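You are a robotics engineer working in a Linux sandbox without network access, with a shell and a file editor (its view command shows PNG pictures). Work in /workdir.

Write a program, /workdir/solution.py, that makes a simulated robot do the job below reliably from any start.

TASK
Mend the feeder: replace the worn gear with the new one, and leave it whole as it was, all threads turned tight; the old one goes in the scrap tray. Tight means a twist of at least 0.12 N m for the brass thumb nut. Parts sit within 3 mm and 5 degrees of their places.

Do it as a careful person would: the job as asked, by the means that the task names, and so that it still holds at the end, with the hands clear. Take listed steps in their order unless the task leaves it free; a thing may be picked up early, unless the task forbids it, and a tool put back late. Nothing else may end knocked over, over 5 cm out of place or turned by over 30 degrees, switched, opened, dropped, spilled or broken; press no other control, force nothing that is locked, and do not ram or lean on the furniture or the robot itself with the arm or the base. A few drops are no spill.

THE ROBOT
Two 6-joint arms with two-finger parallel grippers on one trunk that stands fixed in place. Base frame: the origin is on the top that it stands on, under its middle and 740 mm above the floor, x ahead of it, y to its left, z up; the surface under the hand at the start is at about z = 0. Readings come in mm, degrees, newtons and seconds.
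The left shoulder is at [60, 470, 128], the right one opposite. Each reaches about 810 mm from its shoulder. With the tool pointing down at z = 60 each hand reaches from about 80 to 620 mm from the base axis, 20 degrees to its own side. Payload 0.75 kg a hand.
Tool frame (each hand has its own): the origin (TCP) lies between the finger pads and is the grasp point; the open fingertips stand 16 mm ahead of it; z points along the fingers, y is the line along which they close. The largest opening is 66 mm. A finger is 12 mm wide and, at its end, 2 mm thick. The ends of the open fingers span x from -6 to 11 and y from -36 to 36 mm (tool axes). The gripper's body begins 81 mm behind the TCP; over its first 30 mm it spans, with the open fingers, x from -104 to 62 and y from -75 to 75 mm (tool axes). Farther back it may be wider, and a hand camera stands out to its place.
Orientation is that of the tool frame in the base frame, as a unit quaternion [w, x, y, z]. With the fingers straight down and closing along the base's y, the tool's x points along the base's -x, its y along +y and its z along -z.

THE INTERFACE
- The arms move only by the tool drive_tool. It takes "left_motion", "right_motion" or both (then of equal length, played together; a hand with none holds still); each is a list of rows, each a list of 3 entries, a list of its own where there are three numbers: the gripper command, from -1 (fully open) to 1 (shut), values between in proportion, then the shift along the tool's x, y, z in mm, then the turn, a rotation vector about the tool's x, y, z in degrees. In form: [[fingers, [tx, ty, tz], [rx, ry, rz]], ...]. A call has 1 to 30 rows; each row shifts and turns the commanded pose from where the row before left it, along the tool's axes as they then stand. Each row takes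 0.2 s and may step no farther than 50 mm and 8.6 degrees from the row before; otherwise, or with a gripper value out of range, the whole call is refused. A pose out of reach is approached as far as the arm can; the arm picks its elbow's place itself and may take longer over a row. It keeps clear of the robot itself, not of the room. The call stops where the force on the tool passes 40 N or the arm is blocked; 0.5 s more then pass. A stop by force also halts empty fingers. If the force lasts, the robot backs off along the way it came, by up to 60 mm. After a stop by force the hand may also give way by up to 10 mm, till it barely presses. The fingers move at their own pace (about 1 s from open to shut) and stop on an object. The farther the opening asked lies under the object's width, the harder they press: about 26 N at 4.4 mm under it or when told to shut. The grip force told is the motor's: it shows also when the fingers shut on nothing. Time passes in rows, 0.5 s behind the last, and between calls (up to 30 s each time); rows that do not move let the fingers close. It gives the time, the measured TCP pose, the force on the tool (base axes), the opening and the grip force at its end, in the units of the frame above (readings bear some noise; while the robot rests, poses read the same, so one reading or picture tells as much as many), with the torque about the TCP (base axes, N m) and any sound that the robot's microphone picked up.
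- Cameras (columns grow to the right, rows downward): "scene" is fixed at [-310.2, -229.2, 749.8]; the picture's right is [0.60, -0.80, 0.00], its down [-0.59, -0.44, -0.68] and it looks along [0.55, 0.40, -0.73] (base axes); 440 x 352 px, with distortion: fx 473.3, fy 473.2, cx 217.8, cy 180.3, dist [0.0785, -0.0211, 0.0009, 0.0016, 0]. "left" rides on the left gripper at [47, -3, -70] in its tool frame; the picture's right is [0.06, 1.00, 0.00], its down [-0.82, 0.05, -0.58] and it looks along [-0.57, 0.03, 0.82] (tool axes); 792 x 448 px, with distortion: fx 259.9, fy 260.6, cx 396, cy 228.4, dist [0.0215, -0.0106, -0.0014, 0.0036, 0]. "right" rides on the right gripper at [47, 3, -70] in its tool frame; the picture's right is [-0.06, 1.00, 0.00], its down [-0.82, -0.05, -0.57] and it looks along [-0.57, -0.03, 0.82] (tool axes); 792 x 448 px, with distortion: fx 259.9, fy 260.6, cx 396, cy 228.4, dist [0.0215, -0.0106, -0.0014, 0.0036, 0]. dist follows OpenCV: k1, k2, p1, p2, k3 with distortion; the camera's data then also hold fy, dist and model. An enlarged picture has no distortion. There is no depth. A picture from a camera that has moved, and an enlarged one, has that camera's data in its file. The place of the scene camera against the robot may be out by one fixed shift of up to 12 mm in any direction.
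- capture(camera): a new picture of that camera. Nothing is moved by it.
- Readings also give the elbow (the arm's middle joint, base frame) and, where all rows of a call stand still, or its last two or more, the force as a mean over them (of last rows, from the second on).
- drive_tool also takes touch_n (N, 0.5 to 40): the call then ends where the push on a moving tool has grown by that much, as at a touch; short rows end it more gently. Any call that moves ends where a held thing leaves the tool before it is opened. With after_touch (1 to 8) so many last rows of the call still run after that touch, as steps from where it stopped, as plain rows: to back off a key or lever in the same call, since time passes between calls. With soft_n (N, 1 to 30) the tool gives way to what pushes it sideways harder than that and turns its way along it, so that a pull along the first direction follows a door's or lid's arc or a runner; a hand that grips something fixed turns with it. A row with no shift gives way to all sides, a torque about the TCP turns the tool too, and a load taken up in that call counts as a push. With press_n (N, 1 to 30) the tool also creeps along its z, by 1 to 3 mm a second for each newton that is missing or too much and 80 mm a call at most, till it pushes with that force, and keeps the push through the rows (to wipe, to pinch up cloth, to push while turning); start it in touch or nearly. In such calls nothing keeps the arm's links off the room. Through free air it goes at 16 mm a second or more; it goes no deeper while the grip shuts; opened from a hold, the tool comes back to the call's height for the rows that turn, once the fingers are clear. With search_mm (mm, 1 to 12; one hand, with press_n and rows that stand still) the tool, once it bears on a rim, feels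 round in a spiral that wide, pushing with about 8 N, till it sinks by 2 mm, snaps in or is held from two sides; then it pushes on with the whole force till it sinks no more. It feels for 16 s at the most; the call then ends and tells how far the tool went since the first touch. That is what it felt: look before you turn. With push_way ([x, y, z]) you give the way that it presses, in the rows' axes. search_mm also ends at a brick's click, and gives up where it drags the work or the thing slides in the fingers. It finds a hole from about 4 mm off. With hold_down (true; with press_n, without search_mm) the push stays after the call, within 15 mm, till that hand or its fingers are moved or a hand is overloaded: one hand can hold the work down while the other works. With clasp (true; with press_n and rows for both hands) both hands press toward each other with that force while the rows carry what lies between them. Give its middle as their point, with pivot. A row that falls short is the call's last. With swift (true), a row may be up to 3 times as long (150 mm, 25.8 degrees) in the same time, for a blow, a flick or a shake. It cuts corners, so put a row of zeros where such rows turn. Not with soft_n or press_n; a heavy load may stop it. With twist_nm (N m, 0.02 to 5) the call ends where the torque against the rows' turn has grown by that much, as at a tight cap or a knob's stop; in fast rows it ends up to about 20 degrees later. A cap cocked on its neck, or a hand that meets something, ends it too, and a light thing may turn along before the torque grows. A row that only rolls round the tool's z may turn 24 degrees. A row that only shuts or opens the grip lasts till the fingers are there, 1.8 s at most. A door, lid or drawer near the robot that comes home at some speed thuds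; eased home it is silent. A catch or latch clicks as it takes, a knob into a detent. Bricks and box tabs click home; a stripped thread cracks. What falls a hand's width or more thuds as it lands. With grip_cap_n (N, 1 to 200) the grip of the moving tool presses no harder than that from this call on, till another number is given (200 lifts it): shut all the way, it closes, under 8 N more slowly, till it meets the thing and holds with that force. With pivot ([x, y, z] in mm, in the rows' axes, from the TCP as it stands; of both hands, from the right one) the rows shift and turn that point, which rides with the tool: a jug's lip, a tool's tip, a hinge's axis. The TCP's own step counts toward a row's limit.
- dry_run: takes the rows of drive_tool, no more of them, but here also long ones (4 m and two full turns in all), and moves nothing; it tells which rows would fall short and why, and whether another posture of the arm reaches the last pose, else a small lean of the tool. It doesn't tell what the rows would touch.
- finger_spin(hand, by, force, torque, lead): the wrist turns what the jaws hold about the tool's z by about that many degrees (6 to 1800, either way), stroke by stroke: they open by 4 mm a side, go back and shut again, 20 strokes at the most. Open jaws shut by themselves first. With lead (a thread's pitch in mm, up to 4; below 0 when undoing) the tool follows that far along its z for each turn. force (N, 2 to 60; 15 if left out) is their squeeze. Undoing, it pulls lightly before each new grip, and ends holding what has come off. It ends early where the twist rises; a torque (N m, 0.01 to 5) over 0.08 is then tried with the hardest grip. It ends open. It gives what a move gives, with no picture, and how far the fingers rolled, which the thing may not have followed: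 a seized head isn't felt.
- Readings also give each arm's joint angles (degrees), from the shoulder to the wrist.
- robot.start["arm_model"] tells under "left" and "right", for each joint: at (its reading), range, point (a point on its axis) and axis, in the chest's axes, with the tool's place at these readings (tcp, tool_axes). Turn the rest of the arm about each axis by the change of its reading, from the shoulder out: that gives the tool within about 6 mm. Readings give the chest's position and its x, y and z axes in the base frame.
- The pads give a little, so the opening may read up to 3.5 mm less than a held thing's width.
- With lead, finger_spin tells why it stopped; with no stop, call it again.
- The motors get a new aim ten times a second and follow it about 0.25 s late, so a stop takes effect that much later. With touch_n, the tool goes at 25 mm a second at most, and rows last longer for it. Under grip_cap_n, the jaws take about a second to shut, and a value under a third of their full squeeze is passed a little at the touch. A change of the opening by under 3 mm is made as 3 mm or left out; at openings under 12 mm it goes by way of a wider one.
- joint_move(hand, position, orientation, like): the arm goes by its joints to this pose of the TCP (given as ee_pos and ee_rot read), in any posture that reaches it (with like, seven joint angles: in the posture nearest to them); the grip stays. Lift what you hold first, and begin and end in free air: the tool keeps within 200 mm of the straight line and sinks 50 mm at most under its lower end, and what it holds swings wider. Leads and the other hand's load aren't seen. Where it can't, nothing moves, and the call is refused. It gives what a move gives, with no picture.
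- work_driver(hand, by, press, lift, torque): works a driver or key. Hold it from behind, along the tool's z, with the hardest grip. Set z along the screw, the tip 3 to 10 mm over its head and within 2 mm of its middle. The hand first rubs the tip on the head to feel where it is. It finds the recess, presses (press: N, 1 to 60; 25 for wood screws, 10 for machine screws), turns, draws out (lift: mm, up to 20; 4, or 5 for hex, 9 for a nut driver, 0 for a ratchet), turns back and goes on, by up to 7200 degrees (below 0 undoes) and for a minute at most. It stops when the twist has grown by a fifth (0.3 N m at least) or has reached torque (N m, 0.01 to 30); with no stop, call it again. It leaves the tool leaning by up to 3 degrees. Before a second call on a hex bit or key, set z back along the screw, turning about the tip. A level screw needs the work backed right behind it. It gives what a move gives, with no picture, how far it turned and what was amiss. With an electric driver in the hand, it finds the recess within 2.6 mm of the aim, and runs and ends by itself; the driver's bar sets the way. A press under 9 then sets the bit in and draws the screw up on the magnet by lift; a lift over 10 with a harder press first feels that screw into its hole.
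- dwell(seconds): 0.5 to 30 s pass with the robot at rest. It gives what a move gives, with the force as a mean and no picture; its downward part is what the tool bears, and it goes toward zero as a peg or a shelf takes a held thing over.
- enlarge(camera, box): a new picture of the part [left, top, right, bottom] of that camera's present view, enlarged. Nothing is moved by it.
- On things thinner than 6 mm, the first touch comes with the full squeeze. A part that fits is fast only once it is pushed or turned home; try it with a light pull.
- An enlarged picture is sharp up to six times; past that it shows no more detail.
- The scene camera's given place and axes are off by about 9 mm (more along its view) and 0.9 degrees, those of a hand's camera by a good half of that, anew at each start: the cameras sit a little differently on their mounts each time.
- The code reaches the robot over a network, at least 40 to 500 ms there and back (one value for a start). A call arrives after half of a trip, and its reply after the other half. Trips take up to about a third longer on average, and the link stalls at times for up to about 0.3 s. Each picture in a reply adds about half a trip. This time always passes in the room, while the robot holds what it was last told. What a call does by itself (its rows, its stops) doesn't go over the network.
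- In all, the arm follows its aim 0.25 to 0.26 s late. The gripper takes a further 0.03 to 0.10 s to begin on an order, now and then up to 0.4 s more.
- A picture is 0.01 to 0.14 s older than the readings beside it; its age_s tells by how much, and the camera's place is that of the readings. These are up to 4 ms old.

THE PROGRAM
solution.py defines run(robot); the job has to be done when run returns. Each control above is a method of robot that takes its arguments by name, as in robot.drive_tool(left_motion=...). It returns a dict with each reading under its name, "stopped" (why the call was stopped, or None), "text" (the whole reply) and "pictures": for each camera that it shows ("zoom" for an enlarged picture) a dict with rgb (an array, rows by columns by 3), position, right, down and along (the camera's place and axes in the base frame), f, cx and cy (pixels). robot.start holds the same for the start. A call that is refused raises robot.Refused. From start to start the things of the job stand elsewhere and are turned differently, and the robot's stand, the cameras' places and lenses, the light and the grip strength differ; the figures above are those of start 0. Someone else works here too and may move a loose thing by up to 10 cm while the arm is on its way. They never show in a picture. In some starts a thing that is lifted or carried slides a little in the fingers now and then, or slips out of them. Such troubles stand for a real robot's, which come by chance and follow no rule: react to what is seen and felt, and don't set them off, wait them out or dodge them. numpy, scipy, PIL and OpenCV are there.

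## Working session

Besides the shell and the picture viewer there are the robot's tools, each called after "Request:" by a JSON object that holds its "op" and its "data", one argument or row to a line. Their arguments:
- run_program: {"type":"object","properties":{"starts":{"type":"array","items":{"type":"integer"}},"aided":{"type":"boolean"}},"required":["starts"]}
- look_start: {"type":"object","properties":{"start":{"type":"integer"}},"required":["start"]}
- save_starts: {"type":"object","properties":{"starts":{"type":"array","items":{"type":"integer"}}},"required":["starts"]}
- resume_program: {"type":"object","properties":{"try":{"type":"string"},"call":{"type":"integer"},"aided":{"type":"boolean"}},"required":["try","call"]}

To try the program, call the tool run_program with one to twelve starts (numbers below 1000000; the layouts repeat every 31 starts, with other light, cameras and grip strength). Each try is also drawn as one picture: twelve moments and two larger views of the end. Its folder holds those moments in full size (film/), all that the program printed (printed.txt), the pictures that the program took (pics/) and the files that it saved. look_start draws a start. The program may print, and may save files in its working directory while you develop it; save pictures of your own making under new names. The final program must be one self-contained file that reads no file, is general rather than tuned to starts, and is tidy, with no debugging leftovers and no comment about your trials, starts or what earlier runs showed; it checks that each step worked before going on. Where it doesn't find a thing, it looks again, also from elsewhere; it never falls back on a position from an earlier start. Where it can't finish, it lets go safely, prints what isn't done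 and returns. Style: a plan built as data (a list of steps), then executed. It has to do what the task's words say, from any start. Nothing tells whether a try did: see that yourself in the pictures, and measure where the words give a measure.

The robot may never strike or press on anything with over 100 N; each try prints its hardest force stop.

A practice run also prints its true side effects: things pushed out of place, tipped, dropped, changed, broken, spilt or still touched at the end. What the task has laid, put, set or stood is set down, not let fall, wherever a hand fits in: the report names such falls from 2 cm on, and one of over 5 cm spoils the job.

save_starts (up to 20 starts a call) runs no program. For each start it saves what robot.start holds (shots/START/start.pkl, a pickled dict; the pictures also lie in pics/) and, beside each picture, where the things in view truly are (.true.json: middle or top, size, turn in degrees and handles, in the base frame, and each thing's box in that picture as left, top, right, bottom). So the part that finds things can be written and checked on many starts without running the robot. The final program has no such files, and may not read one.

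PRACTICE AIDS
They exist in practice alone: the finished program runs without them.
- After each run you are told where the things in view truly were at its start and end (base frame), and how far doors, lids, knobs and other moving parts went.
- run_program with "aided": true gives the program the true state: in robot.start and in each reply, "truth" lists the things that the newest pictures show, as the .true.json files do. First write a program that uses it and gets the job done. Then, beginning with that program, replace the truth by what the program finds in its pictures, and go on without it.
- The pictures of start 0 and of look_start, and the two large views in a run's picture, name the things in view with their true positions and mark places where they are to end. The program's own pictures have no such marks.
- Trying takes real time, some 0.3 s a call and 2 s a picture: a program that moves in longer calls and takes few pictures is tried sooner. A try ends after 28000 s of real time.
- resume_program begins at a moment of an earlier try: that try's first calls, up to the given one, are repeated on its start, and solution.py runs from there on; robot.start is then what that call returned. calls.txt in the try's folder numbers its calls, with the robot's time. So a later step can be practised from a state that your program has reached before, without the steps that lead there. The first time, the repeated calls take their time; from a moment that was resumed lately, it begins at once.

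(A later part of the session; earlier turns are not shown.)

```bash
cd /workdir; cat src/d_arm.py src/e_see.py
```

```text
# ---------------------------------------------------------------- one arm

JOINTS = [0, 1, 3, 4, 5, 6]          # the readings list a seventh joint that does not move
WIDEST = 66.0
FINGERTIP = 16.1
FULL_GRIP = 200


class Trouble(Exception):
    """A step did not work out."""


class Lost(Trouble):
    """A thing is not where it was thought to be."""

    def __init__(self, thing, how="is not to be seen"):
        super().__init__(f"the {thing.name} {how}")
        self.thing = thing


class Arm:
    """Kinematics and closed-loop motion. Poses are the tool's true ones, as far as the camera has told."""

    def __init__(self, robot, side):
        self.robot, self.side = robot, side
        self.sign = 1 if side == "left" else -1
        model = robot.start["arm_model"][side]
        self.zero, self.limits, self.pivots, self.axes = (
            np.array(model[key], float)[JOINTS] for key in ("at", "range", "point", "axis"))
        self.axes = unit(self.axes)
        self.limits = self.limits + [4, -4]
        self.limits[2, 0] += 24                                          # the elbow stays bent
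        self.chest = shift(*robot.start["chest position"])
        tool = Rotation.from_matrix(np.array(model["tool_axes"]).T).as_matrix()
        self.tool = frame(robot.start[side + "_ee_pos"] - self.chest[:3, 3], tool)
        self.shoulder = apply(self.chest, self.pivots[1])
        self.lens = View(robot.start["pictures"][side])
        self.camera = inv(self.chest @ self.tool) @ self.lens.pose       # in the tool's frame
        self.bias = np.zeros(6)                                          # true minus read joint angles
        self.bias_spread = np.array([1.0, 1.0, 1.5, 2.5, 2.5, 1.5])
        self.friction = np.array([0.1, 0.6, 0.4, 0.15, 0.15, 0.15])      # half width of the dead band at 400 mm
        self.slack = np.zeros(6)                                         # where the aim lies in that band
        self.sag = np.zeros(6)                                           # aim minus reading in the band's middle
        self.asked, self.held, self.table_tint = WIDEST, None, np.zeros(2)
        self.read(robot.start)
        self.aim = self.joints.copy()

    def forward(self, joints):
        """The tool's pose at these joint angles, and its motion (mm, degrees) per degree of each."""
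        T, axes, pivots = self.chest, [], []
        turns = Rotation.from_rotvec(self.axes * (joints - self.zero)[:, None], degrees=True).as_matrix()
        for axis, pivot, R in zip(self.axes, self.pivots, turns):
            axes.append(T[:3, :3] @ axis)
            pivots.append(apply(T, pivot))
            T = T @ frame(pivot - R @ pivot, R)
        T, axes = T @ self.tool, np.array(axes)
        return T, np.vstack([np.radians(np.cross(axes, T[:3, 3] - pivots)).T, axes.T])

    @staticmethod
    def gap(goal, pose):
        return np.r_[goal[:3, 3] - pose[:3, 3], rotvec(goal @ inv(pose))]

    def inverse(self, goal, joints):
        """Joint angles near the given ones that reach the goal, or None."""
        for _ in range(30):
            pose, jacobian = self.forward(joints)
            step = np.linalg.lstsq(jacobian, self.gap(goal, pose), rcond=None)[0]
            joints = joints + step * min(1, 25 / (np.abs(step[:5]).max() + 1e-9))
            if np.abs(step).max() < 1e-2:
                return joints
        return None

    def posture(self, goal):
        """Joint angles within their ranges that reach the goal with the elbow up, or None."""
        way = goal[:3, 3] - self.shoulder
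        joints = np.array([np.degrees(np.arctan2(-self.sign * way[1], way[0])), 15, 85, 0, 80, 0])
        joints[5] = -self.sign * heading(inv(self.forward(joints)[0]) @ goal)
        joints = self.inverse(goal, joints)
        if joints is None:
            return None
        joints[5] = wrap(joints[5])
        inside = (joints - self.bias > self.limits[:, 0]) & (joints - self.bias < self.limits[:, 1])
        return joints if inside.all() else None

    def read(self, reply):
        w, x, y, z = reply[self.side + "_ee_rot"]
        told = frame(reply[self.side + "_ee_pos"], Rotation.from_quat([x, y, z, w]).as_matrix())
        joints = np.array(reply[self.side + "_joint angles"])[JOINTS]
        pose, jacobian = self.forward(joints)
        self.joints = joints + np.linalg.lstsq(np.vstack([jacobian, np.eye(6)]),
                                               np.r_[self.gap(told, pose), np.zeros(6)], rcond=None)[0]
        self.opening = reply[self.side + "_grip_width"]
        self.push = reply[self.side + "_force"][2]
        self.torque = told[:3, 2] @ reply[self.side + "_wrist_torque"]

    @property
    def pose(self):
        return self.forward(self.joints + self.bias)[0]

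    @property
    def eye(self):
        return self.pose @ self.camera

    @property
    def load(self):
        """The shoulder's friction grows with the arm's extension."""
        return np.array([1, norm(self.pose[:2, 3] - self.shoulder[:2]) / 400, 1, 1, 1, 1])

    @property
    def play(self):
        return self.friction * self.load

    def above(self, goal, height):
        """The goal raised by that height, or by as much of it as the arm reaches."""
        while height > 0 and self.posture(shift(z=height) @ goal) is None:
            height -= 5
        return shift(z=max(0, height)) @ goal

    def send(self, steps, aim, **options):
        """Play rows that end at this aim. Returns why the robot stopped early, if it did."""
        rows = [[1 - 2 * self.asked / WIDEST, step[:3], step[3:]] for step in np.round(steps, 4).tolist()]
        joints = self.joints
        reply = self.robot.drive_tool(**{self.side + "_motion": rows}, **options)
        self.read(reply)
        self.slack = np.clip(self.slack + (aim - self.aim) - (self.joints - joints), -self.play, self.play)
        self.aim = aim.copy()
        if reply["stopped"]:
            DEBUG("    STOPPED", reply["stopped"], self.pose[:3, 3])
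            self.aim, self.slack = self.joints.copy(), np.zeros(6)
        if self.held and self.opening < self.held.pinch - 3:
            thing, self.held = self.held, None
            thing.put(None, thing.pose)
            raise Lost(thing, "slipped out of the fingers")
        return reply["stopped"]

    def drive(self, aims, **options):
        """Play joint aims, one a row where a row can go that far."""
        path, steps = [self.aim], []
        for aim in aims:
            last = path[-1]
            whole = twist(inv(self.forward(last)[0]) @ self.forward(aim)[0])
            count = int(max(norm(whole[:3]) / 48, norm(whole[3:]) / 8.3)) + 1
            path += [last + (aim - last) * (k + 1) / count for k in range(count)]
        poses = [self.forward(aim)[0] for aim in path]
        steps = [twist(inv(a) @ b) for a, b in zip(poses, poses[1:])]
        for first in range(0, len(steps), 30):
            stopped = self.send(steps[first:first + 30], path[min(first + 30, len(steps))], **options)
            if stopped:
                return stopped
        return None

    def follow(self, path, **options):
        """Drive along read joint angles; each aim leads its joint by the friction's dead band."""
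        aims, slack, previous, play = [], self.slack, self.joints, self.play
        for joints in path:
            change = joints - previous
            slack = slack + (np.sign(change) * play - slack) * (np.abs(change) / 0.12).clip(0, 1)
            aims.append(joints + (self.aim - self.joints) + (slack - self.slack))
            previous = joints
        return self.drive(aims, **options)

    def line(self, goals, speed):
        """Read joint angles along straight ways through the goals, at up to speed mm a row."""
        joints, path = self.joints + self.bias, []
        for goal in goals:
            begin, final = self.forward(joints)[0], self.inverse(goal, joints)
            if final is None:
                raise Trouble("a place is out of reach")
            way, spin = goal[:3, 3] - begin[:3, 3], rotvec(inv(begin) @ goal)
            if abs(final[5]) > 180:
                spin = spin - 360 * unit(spin)
            count = int(np.ceil(max(norm(way) / speed, norm(spin) / 7.5, 1)))
            for k in np.arange(1, count + 1) / count:
                joints = self.inverse(shift(*(k * way)) @ begin @ turn(*(k * spin)), joints)
                if joints is None:
                    raise Trouble("a place is out of reach")
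                path.append(joints - self.bias)
        return path

    def move(self, *goals, speed=30.0):
        if self.follow(self.line(goals, speed)):
            raise Trouble(f"the {self.side} arm met something on its way")

    def rise(self, height, speed=6.0):
        self.move(shift(z=height) @ self.pose, speed=speed)

    def nod(self, depth):
        """Sink by the shoulder alone, which leaves the sticking joints of the wrist at rest."""
        drop = -self.forward(self.joints + self.bias)[1][2, 1]
        return self.follow([self.joints + [0, depth / drop, 0, 0, 0, 0]])

    def lower(self, depth, force=5.0, step=2.0):
        """Go down by that depth, or until something bears the hand with that force. True at a touch."""
        floor, free, short = self.pose[2, 3] - depth, None, 0.0
        while self.pose[2, 3] > floor:
            height = self.pose[2, 3]
            if self.nod(step) if depth < 12 else self.follow(self.line([shift(z=-step) @ self.pose], step)):
                return True
            sunk = height - self.pose[2, 3]
            short = max(0.0, short + step - sunk) if sunk < step / 2 else 0.0
            free = min(self.push, 6.0) if free is None else free
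            DEBUG("    lower", self.pose[:3, 3], self.push)
            if (short > 0 and self.push > max(free, 2.0) + force) or self.push > free + 3 * force or short > 14:
                return True
        return False

    def ease(self):
        """Take back the load that the joints have taken up since the tool was last settled in free air."""
        self.drive([self.joints + self.sag] * 2)
        self.slack = np.zeros(6)

    def settle(self, goal, point=(0, 0, 12), across=0.8, along=2.0, tilt=1.0, tries=10):
        """Nudge the tool until its point is at the goal's; small errors are left to the light joints."""
        start = self.aim - self.joints
        for attempt in range(tries + 1):
            pose, jacobian = self.forward(self.joints + self.bias)
            miss = self.gap(goal @ shift(*point), pose @ shift(*point))
            good = norm(miss[:2]) < across and abs(miss[2]) < along and norm(miss[3:]) < tilt
            blocked = (np.abs(self.aim - self.joints - start) > 2 * self.play + 1.0).any()
            if good or blocked or attempt == tries:
                self.sag = self.sag if blocked else self.aim - self.joints - self.slack
                DEBUG("    settle", attempt, "blocked" * int(blocked), miss) if not good else 0
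                return miss
            jacobian[:3] += np.radians(np.cross(jacobian[3:].T, pose[:3, :3] @ point)).T
            care = np.array([4 / across, 4 / across, 1.5 / along, 1 / tilt, 1 / tilt, 2 / tilt])
            effort = np.diag([0.5, 4, 2, 1, 0.5, 0.5])
            for frozen in ([1, 2], [1], []):
                free = [j for j in range(6) if j not in frozen]
                step = np.zeros(6)
                step[free] = np.linalg.lstsq(np.vstack([jacobian * care[:, None], 0.3 * effort])[:, free],
                                             np.r_[miss * care, np.zeros(6)], rcond=None)[0]
                left = miss - jacobian @ step
                if abs(left[2]) < 0.8 * along and norm(left[3:]) < 0.7 * tilt:
                    break
            self.follow([self.joints + step] * 2)

    def roll(self, degrees, step=24.0, **options):
        """Turn the wrist alone, clockwise as seen from behind the tool."""
        count = int(abs(degrees) / (step + 1e-6)) + 1
        for rows in np.array_split(np.full(count, degrees / count), (count + 29) // 30):
            aim = self.aim - [0, 0, 0, 0, 0, self.sign * rows.sum()]
            stopped = self.send([[0, 0, 0, 0, 0, angle] for angle in rows], aim, **options)
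            if stopped:
                return stopped
        return None

    def grip(self, opening, force=FULL_GRIP):
        """Open or shut the fingers and wait until they stand still."""
        self.asked, self.held = opening, None
        self.drive([self.aim], grip_cap_n=force)

    def measure_friction(self):
        """Rock the joints to and fro in free air to find their dead bands."""
        middle, swing, lags = self.aim.copy(), np.array([1.0, 2.0, -2.0, 1.5, 1.5, 1.5]), []
        for way in (1, -1, 1, -1, 1):
            self.drive([self.aim + (middle + way * swing - self.aim) * k / 3 for k in (1, 2, 3, 3)])
            lags.append(way * np.sign(swing) * (self.aim - self.joints))
        self.friction = np.clip(0.9 * np.mean(lags[1:], 0) / self.load, 0.05, [0.3, 1.0, 0.9, 0.4, 0.4, 0.3])
        self.slack = np.sign(swing) * self.play
        DEBUG("friction", self.friction)


# ---------------------------------------------------------------- the things and where they are

class Thing:
    """A thing rides on the feeder, on an arm or on nothing; local is its pose on that."""

    def __init__(self, name, shape, colour=None, period=360, seat=None, grip=None, pinch=0.0, peg=0.0):
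        self.name, self.shape, self.colour = name, shape, colour
        self.period = period            # it looks the same after this turn; 0 if it is round
        self.seat = seat                # its place in the feeder
        self.grip = grip                # the tool's pose on it
        self.pinch = pinch              # the opening that is read when it is held
        self.peg = peg                  # height over its seat at which it meets its peg
        self.middle = shape.middle
        self.radius = np.linalg.norm((shape.corners - self.middle)[:, :2], axis=1).max()
        self.on, self.local = None, None
        self.failed_grips = []          # headings at which the hand has missed it
        self.farther = 0.0              # how much farther from the camera it is in the hand than it looks

    @property
    def pose(self):
        return self.local if self.on is None else self.on.pose @ self.local

    @property
    def centre(self):
        return self.pose @ shift(*self.middle)

    def put(self, on, pose):
        self.on, self.local = on, pose if on is None else inv(on.pose) @ pose


def make_things():
    gear = dict(period=0, seat=shift(z=58), grip=shift(z=21.5) @ turn(z=90) @ DOWN, pinch=14.7, peg=14.1)
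    nut = dict(period=0, grip=shift(z=23) @ DOWN, pinch=23.3, peg=6.4)
    return [Thing("feeder", FEEDER, "teal"),
            Thing("scrap tray", TRAY, "red", 180),
            Thing("new gear", gear_shape("brass"), **gear),
            Thing("worn gear", gear_shape("worn"), **gear),
            Thing("lever", LEVER, "orange", 360, shift(20, 19, 58), shift(0, -2.5, 29) @ turn(z=90) @ DOWN, 11.1, 19.3),
            Thing("cover", COVER, None, 180, shift(z=80), shift(z=25.5) @ DOWN, 12.8, 12.4),
            Thing("first nut", NUT, seat=shift(35, 0, 86), **nut),
            Thing("second nut", NUT, seat=shift(-35, 0, 86), **nut)]


class Shot:
    """An enlarged picture with the posture from which it was taken."""

    def __init__(self, arm, box):
        self.arm, self.joints, self.fingers = arm, arm.joints, finger_shape(round(arm.opening * 2) / 2)
        self.view = View(arm.robot.enlarge(camera=arm.side, box=box)["pictures"]["zoom"])

    @classmethod
    def of(cls, arm, points, margin):
        """A shot that shows these points of the base frame with a margin (mm) round them."""
        lens, seen = arm.lens, apply(inv(arm.eye), points)
        pixels, rim = lens.project(seen), margin * lens.f / max(30, seen[:, 2].mean())
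        low, high = np.clip(pixels.min(0) - rim, 0, lens.size), np.clip(pixels.max(0) + rim, 0, lens.size)
        half = lens.size / 2 * np.clip(((high - low) / lens.size).max(), 1 / 6, 0.98)
        middle = np.clip((low + high) / 2, half, lens.size - half)
        return cls(arm, np.r_[middle - half, middle + half].round().astype(int).tolist())

    @property
    def eye(self):
        return self.arm.forward(self.joints + self.arm.bias)[0] @ self.arm.camera

    def ground(self, pixels, z):
        """Where the rays through these pixels come down to the height z."""
        eye = self.eye
        rays = self.view.rays(pixels) @ eye[:3, :3].T
        return eye[:3, 3] + rays * (z - eye[2, 3]) / rays[..., 2:]

    def table_tint(self):
        """Colour contrasts of the bare table, which is the commonest pale thing in an overview."""
        tones = tone(self.view.smooth[::4, ::4]).reshape(-1, 3)
        pale = (tones[:, 0] > 0.6 * np.log(75)) & (tones[:, 1:].sum(1) < 0.12) & (tones[:, 1] > -0.4)
        return np.median(tones[pale, 1:], 0) if pale.any() else np.zeros(2)

    def spots(self, thing):
        """Places at which something of about the thing's colour or size stands out."""
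        view = self.view
        scale = view.f / self.eye[2, 3] / 4
        small = cv2.resize(view.rgb, None, fx=0.25, fy=0.25, interpolation=cv2.INTER_AREA)
        if thing.colour:
            tints = tone(small)[..., 1:] - self.table_tint()
            wanted = tone(COLOURS[thing.colour][0])[1:]
            strength = (np.linalg.norm(tints, axis=-1) > 0.3 * norm(wanted)) & (unit(tints) @ unit(wanted) > 0.93)
        else:
            calm = cv2.medianBlur(small, int(scale * 20) * 2 + 1)
            strength = (np.linalg.norm(tone(small) - tone(calm), axis=-1) / 0.25).clip(0, 1)
        strength = cv2.GaussianBlur(strength.astype(np.float32), (0, 0), 0.45 * thing.radius * scale)
        reach = int(0.7 * thing.radius * scale) * 2 + 1
        rows, columns = np.nonzero((strength >= cv2.dilate(strength, np.ones((reach, reach)))) & (strength > (0.02 if thing.colour else 0.1)))
        pixels = np.c_[columns, rows][np.argsort(-strength[rows, columns])] * 4 + 1.5
        return self.ground(pixels, thing.middle[2])


class Chart:
    """Where the table top has been seen bare."""
    CELL = 4.0

    def __init__(self):
        x, y = np.meshgrid(np.arange(-60, 380, self.CELL), np.arange(-480, 481, self.CELL), indexing="ij")
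        self.points = np.stack([x, y, 0 * x], -1)
        self.bare = np.zeros(x.shape, bool)

    def note(self, shot, things):
        view = shot.view
        seen = apply(inv(shot.eye), self.points)
        pixels = view.project(seen)
        shown = view.inside(pixels, 2) & (seen[..., 2] > 10)
        for nudge in 8 * circle(1, n=4):
            shown[shown] = np.isinf(view.cast(pixels[shown] + nudge, things)[0])
        shown = cv2.erode(shown.astype(np.uint8), np.ones((3, 3))) > 0
        tones = tone(view.colours(pixels))
        step = np.linalg.norm(cv2.morphologyEx(tones, cv2.MORPH_GRADIENT, np.ones((2, 2))), axis=-1)
        bare = (np.linalg.norm(tones[..., 1:] - shot.arm.table_tint, axis=-1) < 0.2) & (step < 0.09)
        self.bare[shown] = bare[shown]

    def cells(self, points):
        index = np.round((points[..., :2] - self.points[0, 0, :2]) / self.CELL).astype(int)
        return tuple(np.moveaxis(index.clip(0, np.array(self.bare.shape) - 1), -1, 0))

    def room(self, taken):
        """For each cell, how far the bare table reaches round it, short of the taken points."""
        bare = np.pad(self.bare[1:-1, 1:-1], 1).astype(np.uint8)
        bare[self.cells(taken)] = 0
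        return cv2.distanceTransform(bare, cv2.DIST_L2, 5) * self.CELL

    def front(self, y, least):
        """The x at which the bare table ends ahead, at each y."""
        x = self.points[:, 0, 0]
        ends = x[(~self.bare & (x >= least)[:, None] | (x == x[-1])[:, None]).argmax(0)]
        return np.interp(y, self.points[0, :, 1], ends)


def sharpen(view, shape, fit, spread, others, about):
    """A nut is found by its round outline, and then measured by its flutes."""
    if shape is not NUT:
        return fit
    fits = [view.fit(FLUTED_NUT, fit[0] @ turn(z=angle), [*spread[:5], 4], others, (5, 3, 2.5), about=about)
            for angle in (-5, 0, 5)]
    return max([fit] + fits, key=lambda fit: fit[1])


def recede(seen, thing, distance):
    """A pose in a camera's frame, moved away along the line of sight to the thing's top."""
    return shift(*(distance * unit(apply(seen, thing.middle * [1, 1, 2])))) @ seen


def calibrate_camera(arm):
    """Find where the camera sits on the hand from the outline of the open fingers."""
    given = inv(arm.camera)
    shot = Shot.of(arm, apply(arm.pose, [[0, -45, 16], [0, 45, 16], [0, 0, -20]]), 11)
    guesses = shot.view.sweep(shot.fingers, [shift(z=d) @ given for d in range(-21, 22, 3)], 150)[:5]
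    tool, share, _ = max((shot.view.fit(shot.fingers, guess, [8, 8, 8, 0.3, 0.3, 0.3], prior=given)
                          for _, guess in guesses), key=lambda fit: fit[1])
    DEBUG("calib", share, twist(inv(tool) @ given), KEEP(shot, None, None))
    if share > 0.6:
        arm.camera = inv(tool)
    return share > 0.85


def learn_bias(arm, seen, covariance):
    """A thing that stands level on the table tells how the joints' readings are off."""
    pose = arm.eye @ seen
    tool, jacobian = arm.forward(arm.joints + arm.bias)
    jacobian[:3] += np.radians(np.cross(jacobian[3:].T, pose[:3, 3] - tool[:3, 3])).T
    miss, rows = Arm.gap(level(pose, 0), pose)[2:5], jacobian[2:5]
    axes = np.kron(np.eye(2), pose[:3, :3])
    noise = (axes @ covariance @ axes.T)[2:5, 2:5]
    spread = np.diag(arm.bias_spread ** 2)
    arm.bias = arm.bias + spread @ rows.T @ np.linalg.solve(rows @ spread @ rows.T + noise, miss)
    arm.bias_spread = np.maximum(0.5 * arm.bias_spread, [0.3, 0.3, 0.4, 0.5, 0.5, 0.3])
```

```bash
cd /workdir; cat src/f_bench.py
```

```text
# ---------------------------------------------------------------- getting about and looking

def rim(x0, x1, y0, y1, z):
    """Points round a level rectangle."""
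    corners = oblong(x0, x1, y0, y1)
    points = np.vstack([np.linspace(a, b, int(norm(b - a) / 15) + 2) for a, b in zip(corners, np.roll(corners, 1, 0))])
    return np.c_[points, np.full(len(points), z)]


HAND = np.vstack([rim(-35, 35, -75, 75, -81), rim(-104, 62, -25, 25, -81), rim(35, 62, -21, 21, -60),
                  rim(-19, 17, -38, 38, -30)])
TRAVEL = 165.0                      # height of the TCP on its ways
OVERVIEW = 300.0
OVERVIEW_PLACES = [(30, 250), (190, 290), (150, 100)]
SLOPE = 0.36                        # how far a standing leaflet leans back for each mm of height


class Bench:
    """Both arms, the things on the table, and the ways between them."""

    def __init__(self, robot):
        self.arms = [Arm(robot, side) for side in ("left", "right")]
        self.things = {thing.name: thing for thing in make_things()}
        self.feeder, self.tray = self.things["feeder"], self.things["scrap tray"]
        for thing in self.things.values():
            if thing.seat is not None and thing.name != "new gear":
                thing.on, thing.local = self.feeder, thing.seat
        self.chart, self.shots, self.assemblies = Chart(), [], {}
        self.retries = 0                # of the present step; each looks from a little elsewhere
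        self.troubles = Trouble, robot.Refused, np.linalg.LinAlgError

    def placed(self):
        return [t for t in self.things.values() if t.local is not None and (t.on is not self.feeder or self.found)]

    @property
    def found(self):
        return self.feeder.local is not None

    # ---- ways

    def front(self, y):
        """The x of whatever stands on the table beyond the feeder, as the leaflet may."""
        return self.chart.front(y, self.feeder.pose[0, 3] + 85)

    def clearance(self, tool):
        """How far the hand's body stays from the table, the mast, the arms' bases, the feeder and the leaflet."""
        x, y, z = apply(tool, HAND).T
        posts = [(0, 0, 22, 1000), (0, 0, 52, 70)]
        posts += [(*arm.shoulder[:2], radius, top) for arm in self.arms for radius, top in ((125, 45), (80, 200))]
        gaps = [z + 15, x + SLOPE * z + 60]
        if self.found:
            gaps.append(self.front(y) + SLOPE * z - x)
            if tool[2, 3] < 60:
                posts.append((*self.feeder.pose[:2, 3], 55, 100))
        gaps += [np.maximum(np.hypot(x - px, y - py) - radius, z - top) for px, py, radius, top in posts]
        return float(np.min(gaps))

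    def cost(self, arm, tool):
        """How awkward a pose is for an arm; infinite if it cannot come down to it from above."""
        joints = arm.posture(tool)
        if joints is None or arm.posture(shift(z=max(0, 140 - tool[2, 3])) @ tool) is None:
            return np.inf
        return 3 * max(0, 22 - self.clearance(tool)) + 0.05 * abs(joints[5]) + max(0, abs(joints[5]) - 150)

    def travel(self, arm, goal):
        """Up, across round the mast, and down to the goal; the other arm makes way first."""
        for other in self.arms:
            if other is not arm and other.sign * other.pose[1, 3] < 370:
                self.go_home(other)
        self.cross(arm, goal)

    def cross(self, arm, goal):
        first, last = (arm.above(T, TRAVEL - T[2, 3]) for T in (arm.pose, goal))
        middle = (first[:3, 3] + last[:3, 3]) / 2
        routes = [[first, last, goal]]
        for out in (170, 220):
            via = np.r_[max(middle[0], out), arm.sign * max(arm.sign * middle[1], 60), middle[2]]
            routes.append([first, frame(via, first[:3, :3]), frame(via, last[:3, :3]), last, goal])
        best = -np.inf, None
        for route in routes:
            try:
                path = arm.line(route, 35)
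            except Trouble:
                continue
            x, y, _ = np.vstack([apply(arm.forward(joints + arm.bias)[0], HAND) for joints in path]).T
            gap = np.hypot(x, y).min() - 22
            best = max(best, (min(gap, 12) - 0.01 * len(path), route), key=lambda option: option[0])
        if best[1] is None:
            raise Trouble("a place is out of reach")
        arm.move(*best[1], speed=35)

    def go_home(self, arm):
        self.cross(arm, shift(200, 400 * arm.sign, OVERVIEW) @ DOWN)

    def unfold(self, arm):
        """Rise over the leaflet, leaning the tool outward where the reach is short, and go home."""
        pose = arm.pose
        outward = unit(np.cross(pose[:3, 3] - arm.shoulder, [0, 0, 1]))
        raised = [shift(*pose[:2, 3], max(pose[2, 3], OVERVIEW)) @ turn(*(outward * angle)) @ frame(rot=pose[:3, :3])
                  for angle in range(0, 60, 5)]
        arm.move(next((goal for goal in raised if arm.posture(goal) is not None), pose))
        arm.move(shift(200, 400 * arm.sign, OVERVIEW) @ DOWN)

    def watch(self, arm, point, height):
        """Go where the hand's camera sees this point from that much above it."""
        options = []
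        height += 8 * self.retries
        for yaw in range(12 * self.retries % 30, 360, 30):
            for back in (0.2, 0.35, 0.5, 0.7):
                tool = shift(*point) @ turn(z=yaw) @ shift(-back * (height + 70) + 47, 0, height) @ DOWN
                options.append((self.cost(arm, tool) + 40 * back, tool))
        cost, tool = min(options, key=lambda option: option[0])
        if np.isfinite(cost):
            self.travel(arm, tool)
        return np.isfinite(cost)

    def nearest_arm(self, pose):
        return min(self.arms, key=lambda arm: norm(pose[:2, 3] - arm.shoulder[:2]))

    # ---- looking

    def assembly(self):
        """The feeder with the parts that are on it, as one shape."""
        parts = tuple(thing for thing in self.things.values() if thing.on is self.feeder)
        if parts not in self.assemblies:
            self.assemblies[parts] = joined([(FEEDER, np.eye(4))] + [(part.shape, part.seat) for part in parts])
        return self.assemblies[parts]

    def scenery(self, shot, leave_out=()):
        """The fingers and the known things as (shape, pose) in a shot's frame."""
        world, tool = inv(shot.eye), inv(shot.arm.camera)
        return [(shot.fingers, tool)] + [(thing.shape, (tool @ thing.local) if thing.on is shot.arm else world @ thing.pose)
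                                         for thing in self.placed() if thing not in leave_out
                                         and (thing.on not in self.arms or thing.on is shot.arm)]

    def search_feeder(self, shot, guess, slack):
        """The feeder's pose in a shot, from a guess that may be off by slack (mm) and by several degrees."""
        parts = [thing for thing in self.things.values() if thing.on is self.feeder]
        others, deck = self.scenery(shot, [self.feeder, *parts]), shift(z=60)
        best, middles = (guess, 0.0), [guess]
        for tilts in ([(0, 0)], circle(4, n=4), circle(8, n=8)):
            guesses = [middle @ deck @ turn(x, y, yaw) @ inv(deck)
                       for middle in middles for x, y in tilts for yaw in range(-8, 9, 4)]
            fit = shot.view.locate(self.assembly(), guesses, slack, [10, 10, 10, 5, 5, 8], others, deck, 3)
            best = max(best, fit, key=lambda fit: fit[1])
            if best[1] > 0.7:
                break
            middles = [guess, frame(best[0][:3, 3], guess[:3, :3])]
        return best[0]

    def look_at_feeder(self, arm, slack=0.0):
        """Measure where the feeder stands; it may be off by slack (mm)."""
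        feeder, was = self.feeder, self.feeder.local
        shot = Shot.of(arm, apply(was, FEEDER.corners), slack + 3)
        seen = inv(arm.eye) @ level(was, 0)
        if slack:
            seen = self.search_feeder(shot, seen, slack)
            feeder.local = arm.eye @ seen
        seen, share, covariance = shot.view.fit(FEEDER, seen, [5, 5, 3, 1.5, 1.5, 3], self.scenery(shot, [feeder]),
                                                about=shift(z=60))
        DEBUG("  feeder", slack, share, twist(inv(was) @ arm.eye @ seen), "at", (arm.eye @ seen)[:3, 3], KEEP(shot, feeder, seen))
        feeder.local = was
        if share < (0.55 if slack else 0.45):
            if slack:
                raise Lost(feeder)
            return self.look_at_feeder(arm, 20)
        learn_bias(arm, seen, covariance)
        feeder.local = arm.eye @ seen
        return shot

    def look_at(self, arm, thing, slack, shot=None):
        """Measure where a thing stands; it may be off by slack (mm)."""
        if thing is self.feeder:
            return self.look_at_feeder(arm, slack)
        shot = shot or Shot.of(arm, apply(thing.pose, thing.shape.corners), slack + 3)
        angles = np.linspace(-0.5, 0.5, 5) * slack if thing.period else [0]
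        guesses = [inv(arm.eye) @ thing.pose @ turn(z=angle) for angle in angles]
        terms = [5, 5, 5, 1, 1, 5], self.scenery(shot, [thing, self.tray]), shift(*thing.middle)
        seen, share, _ = sharpen(shot.view, thing.shape, shot.view.locate(thing.shape, guesses, slack, *terms), *terms)
        DEBUG("  " + thing.name, slack, share, twist(inv(thing.pose) @ arm.eye @ seen), "at", (arm.eye @ seen)[:3, 3], KEEP(shot, thing, seen))
        if share < (0.6 if slack > 10 else 0.4):
            raise Lost(thing)
        if not thing.period:
            seen = seen @ turn(z=-heading(inv(guesses[0]) @ seen))
        thing.put(thing.on, arm.eye @ seen)
        return shot

    def look_in_hand(self, arm):
        """Measure how the held thing sits between the fingers."""
        thing = arm.held
        shot = Shot.of(arm, apply(thing.pose, thing.shape.corners), 6)
        pads = inv(thing.local) @ shift(z=12)
        guess, spread, others = inv(arm.camera) @ thing.local, [2, 0.4, 2, 0.7, 3, 0.7], self.scenery(shot, [thing])
        guess = recede(guess, thing, -thing.farther)
        fit = shot.view.fit(thing.shape, guess, spread, others, (20, 12, 8, 5, 3, 2.5), about=pads)
        if fit[1] < 0.7:
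            guesses = [guess @ pads @ turn(y=angle) @ inv(pads) for angle in range(-20, 21, 5)]
            fit = max(fit, shot.view.locate(thing.shape, guesses, 6, spread, others, pads), key=lambda fit: fit[1])
        seen, share, _ = sharpen(shot.view, thing.shape, fit, spread, others, pads)
        if not thing.period:
            seen = seen @ turn(z=-heading(inv(guess) @ seen))
        seen = recede(seen, thing, thing.farther)
        DEBUG("  in hand", thing.name, share, twist(shift(z=-12) @ arm.camera @ seen @ pads), KEEP(shot, thing, seen))
        if share > 0.35:
            thing.local = arm.camera @ seen
        return share > 0.35

    def overlook(self, offset=(0, 0)):
        """Take pictures of the whole work area from above."""
        self.shots = []
        for arm in self.arms:
            for x, y in np.add(OVERVIEW_PLACES, offset):
                self.travel(arm, shift(x, y * arm.sign, OVERVIEW) @ DOWN)
                self.shots.append(Shot(arm, [198, 0, 594, 224]))
                DEBUG("  overview", KEEP(self.shots[-1], None, None))
            arm.table_tint = np.median([shot.table_tint() for shot in self.shots if shot.arm is arm], 0)

    def match(self, shot, thing, spot):
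        """How well a picture shows the thing near a spot on the table, and its pose there."""
        shape = self.assembly() if thing is self.feeder else thing.shape
        others = self.scenery(shot, [thing, self.tray] + [t for t in self.things.values() if t.on is thing])
        view, yaws = shot.view, np.arange(0, thing.period or 1, 15)
        for slack in (0.7 * thing.radius + 4, 0.15 * thing.radius + 2):
            guesses = [inv(shot.eye) @ shift(*spot) @ turn(z=yaw) @ shift(*-thing.middle) for yaw in yaws]
            seen, share, _ = view.locate(shape, guesses, slack, [10, 10, 10, 3, 3, 8], others, shift(*thing.middle), 1)
            spot = shot.ground(view.project(apply(seen, thing.middle)), thing.middle[2])
            yaws = heading(shot.eye @ seen) + np.array([-6, 0, 6] if thing.period else [0])
        return share * view.inside(view.project(apply(seen, shape.corners))).mean() ** 0.5, shot.eye @ seen

    def sightings(self, thing):
        """Poses in which the overview pictures may show a thing, the likeliest first."""
        known = [other for other in self.placed() if other not in (thing, self.tray)]
        found = []
        for shot in self.shots:
            eye = shot.eye[:3, 3]
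            for spot in shot.spots(thing)[:3 if thing.colour else 20]:
                hidden = any(norm(np.cross(other.centre[:3, 3] - eye, unit(spot - eye))) < min(other.radius + 6, 30)
                             for other in known)
                if not (hidden and thing.seat is not None) and -90 < spot[0] < 420 and abs(spot[1]) < 480:
                    found.append(self.match(shot, thing, spot))
            shot.view.coarse.clear()
        poses = []
        for score, pose in sorted(found, key=lambda sighting: -sighting[0]):
            if score > 0.55 and all(apart(pose, better) > 25 or thing.period for better in poses):
                DEBUG("  sighting", thing.name, score, pose[:3, 3], heading(pose))
                poses.append(pose)
        return sorted(poses[:5], key=lambda pose: self.found and pose[0, 3] > self.front(pose[1, 3]))

    def confirm(self, thing, pose):
        """Go and look from two distances whether the thing stands about there; a drawing of it does not agree."""
        thing.put(None, level(pose, 0 if thing.seat is None else 4))
        arm = self.nearest_arm(pose)
        for height, slack in ((150, 40), (100, 8)):
            before = thing.pose
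            if not self.watch(arm, thing.centre[:3, 3], height):
                return False
            try:
                self.look_at(arm, thing, slack)
            except Lost:
                return False
            if thing.seat is None:
                return True
            if not -10 < thing.pose[2, 3] < 20:
                return False
        return norm((thing.pose - before)[:3, 3]) < 8

    def on_its_peg(self, thing):
        """Go and look whether a part that was last known over its peg is on it."""
        if thing.seat is None or thing.local is None or apart(thing.pose, self.feeder.pose @ thing.seat) > 12:
            return False
        arm, seat = self.nearest_arm(thing.pose), self.feeder.pose @ thing.seat
        thing.on, thing.local = None, None
        if not self.watch(arm, seat[:3, 3], 90):
            return False
        self.look_at_feeder(arm, 25)
        thing.on, thing.local = self.feeder, thing.seat
        try:
            self.look_at(arm, thing, 12)
        except Lost:
            return False
        return apart(thing.local, thing.seat) < 4

    def find(self, thing, fresh=True):
        """Look for a thing all over the work area, and again from other places."""
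        if self.on_its_peg(thing):
            return
        for offset in ((0, 0), (40, -40), (-30, 40)):
            thing.on, thing.local = None, None
            if fresh or any(offset):
                self.overlook(offset)
            if any(self.confirm(thing, pose) for pose in self.sightings(thing)):
                return self.redraw_chart(self.shots)
        thing.local = None
        raise Trouble(f"the {thing.name} cannot be found")

    def redraw_chart(self, shots):
        for shot in shots:
            self.chart.note(shot, self.scenery(shot))

    def room_for(self, thing, poses):
        """For each pose on the table, how far the bare top reaches round the held thing and the open fingers."""
        taken = [apply(other.pose, np.vstack([other.shape.points[::7], other.middle + np.c_[circle(24), np.zeros(32)]]))
                 for other in self.placed() if other.on is None]
        footprint = np.vstack([thing.shape.points, apply(inv(thing.local), rim(-9, 9, -24, 24, 0))])
        room, gaps = self.chart.room(np.vstack(taken)), np.inf
        for point in np.unique(np.round(footprint[:, :2] / 3), axis=0) * 3:
            gaps = np.minimum(gaps, room[self.chart.cells(poses[:, :2, :2] @ point + poses[:, :2, 3])])
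        return gaps

    def free_place(self, thing, arms):
        """A bare place on the table for the held thing, where all these arms reach it."""
        grid = [point for point in self.chart.points[::3, ::3].reshape(-1, 3)
                if all(190 < norm(point[:2] - arm.shoulder[:2]) < 545 for arm in arms)]
        poses = np.array([frame(point, spin[:3, :3]) for spin in (turn(z=yaw) for yaw in range(0, 360, 30)) for point in grid])
        gaps = self.room_for(thing, poses)
        poses, gaps = poses[gaps > 5], gaps[gaps > 5]
        awkward = 2 * (20 - gaps).clip(0) + 0.04 * np.linalg.norm(poses[:, :3, 3] - self.feeder.pose[:3, 3], axis=1)
        least, best = np.inf, None
        for index in np.argsort(awkward):
            tool = poses[index] @ inv(thing.local)
            if awkward[index] < least and self.clearance(tool) > 5:
                cost = awkward[index] + self.cost(thing.on, tool)
                least, best = (cost, poses[index]) if cost < least else (least, best)
        if best is None:
            raise Trouble(f"there is no free place for the {thing.name}")
        DEBUG("  place", thing.name, least, best[:2, 3], heading(best))
        return best
```

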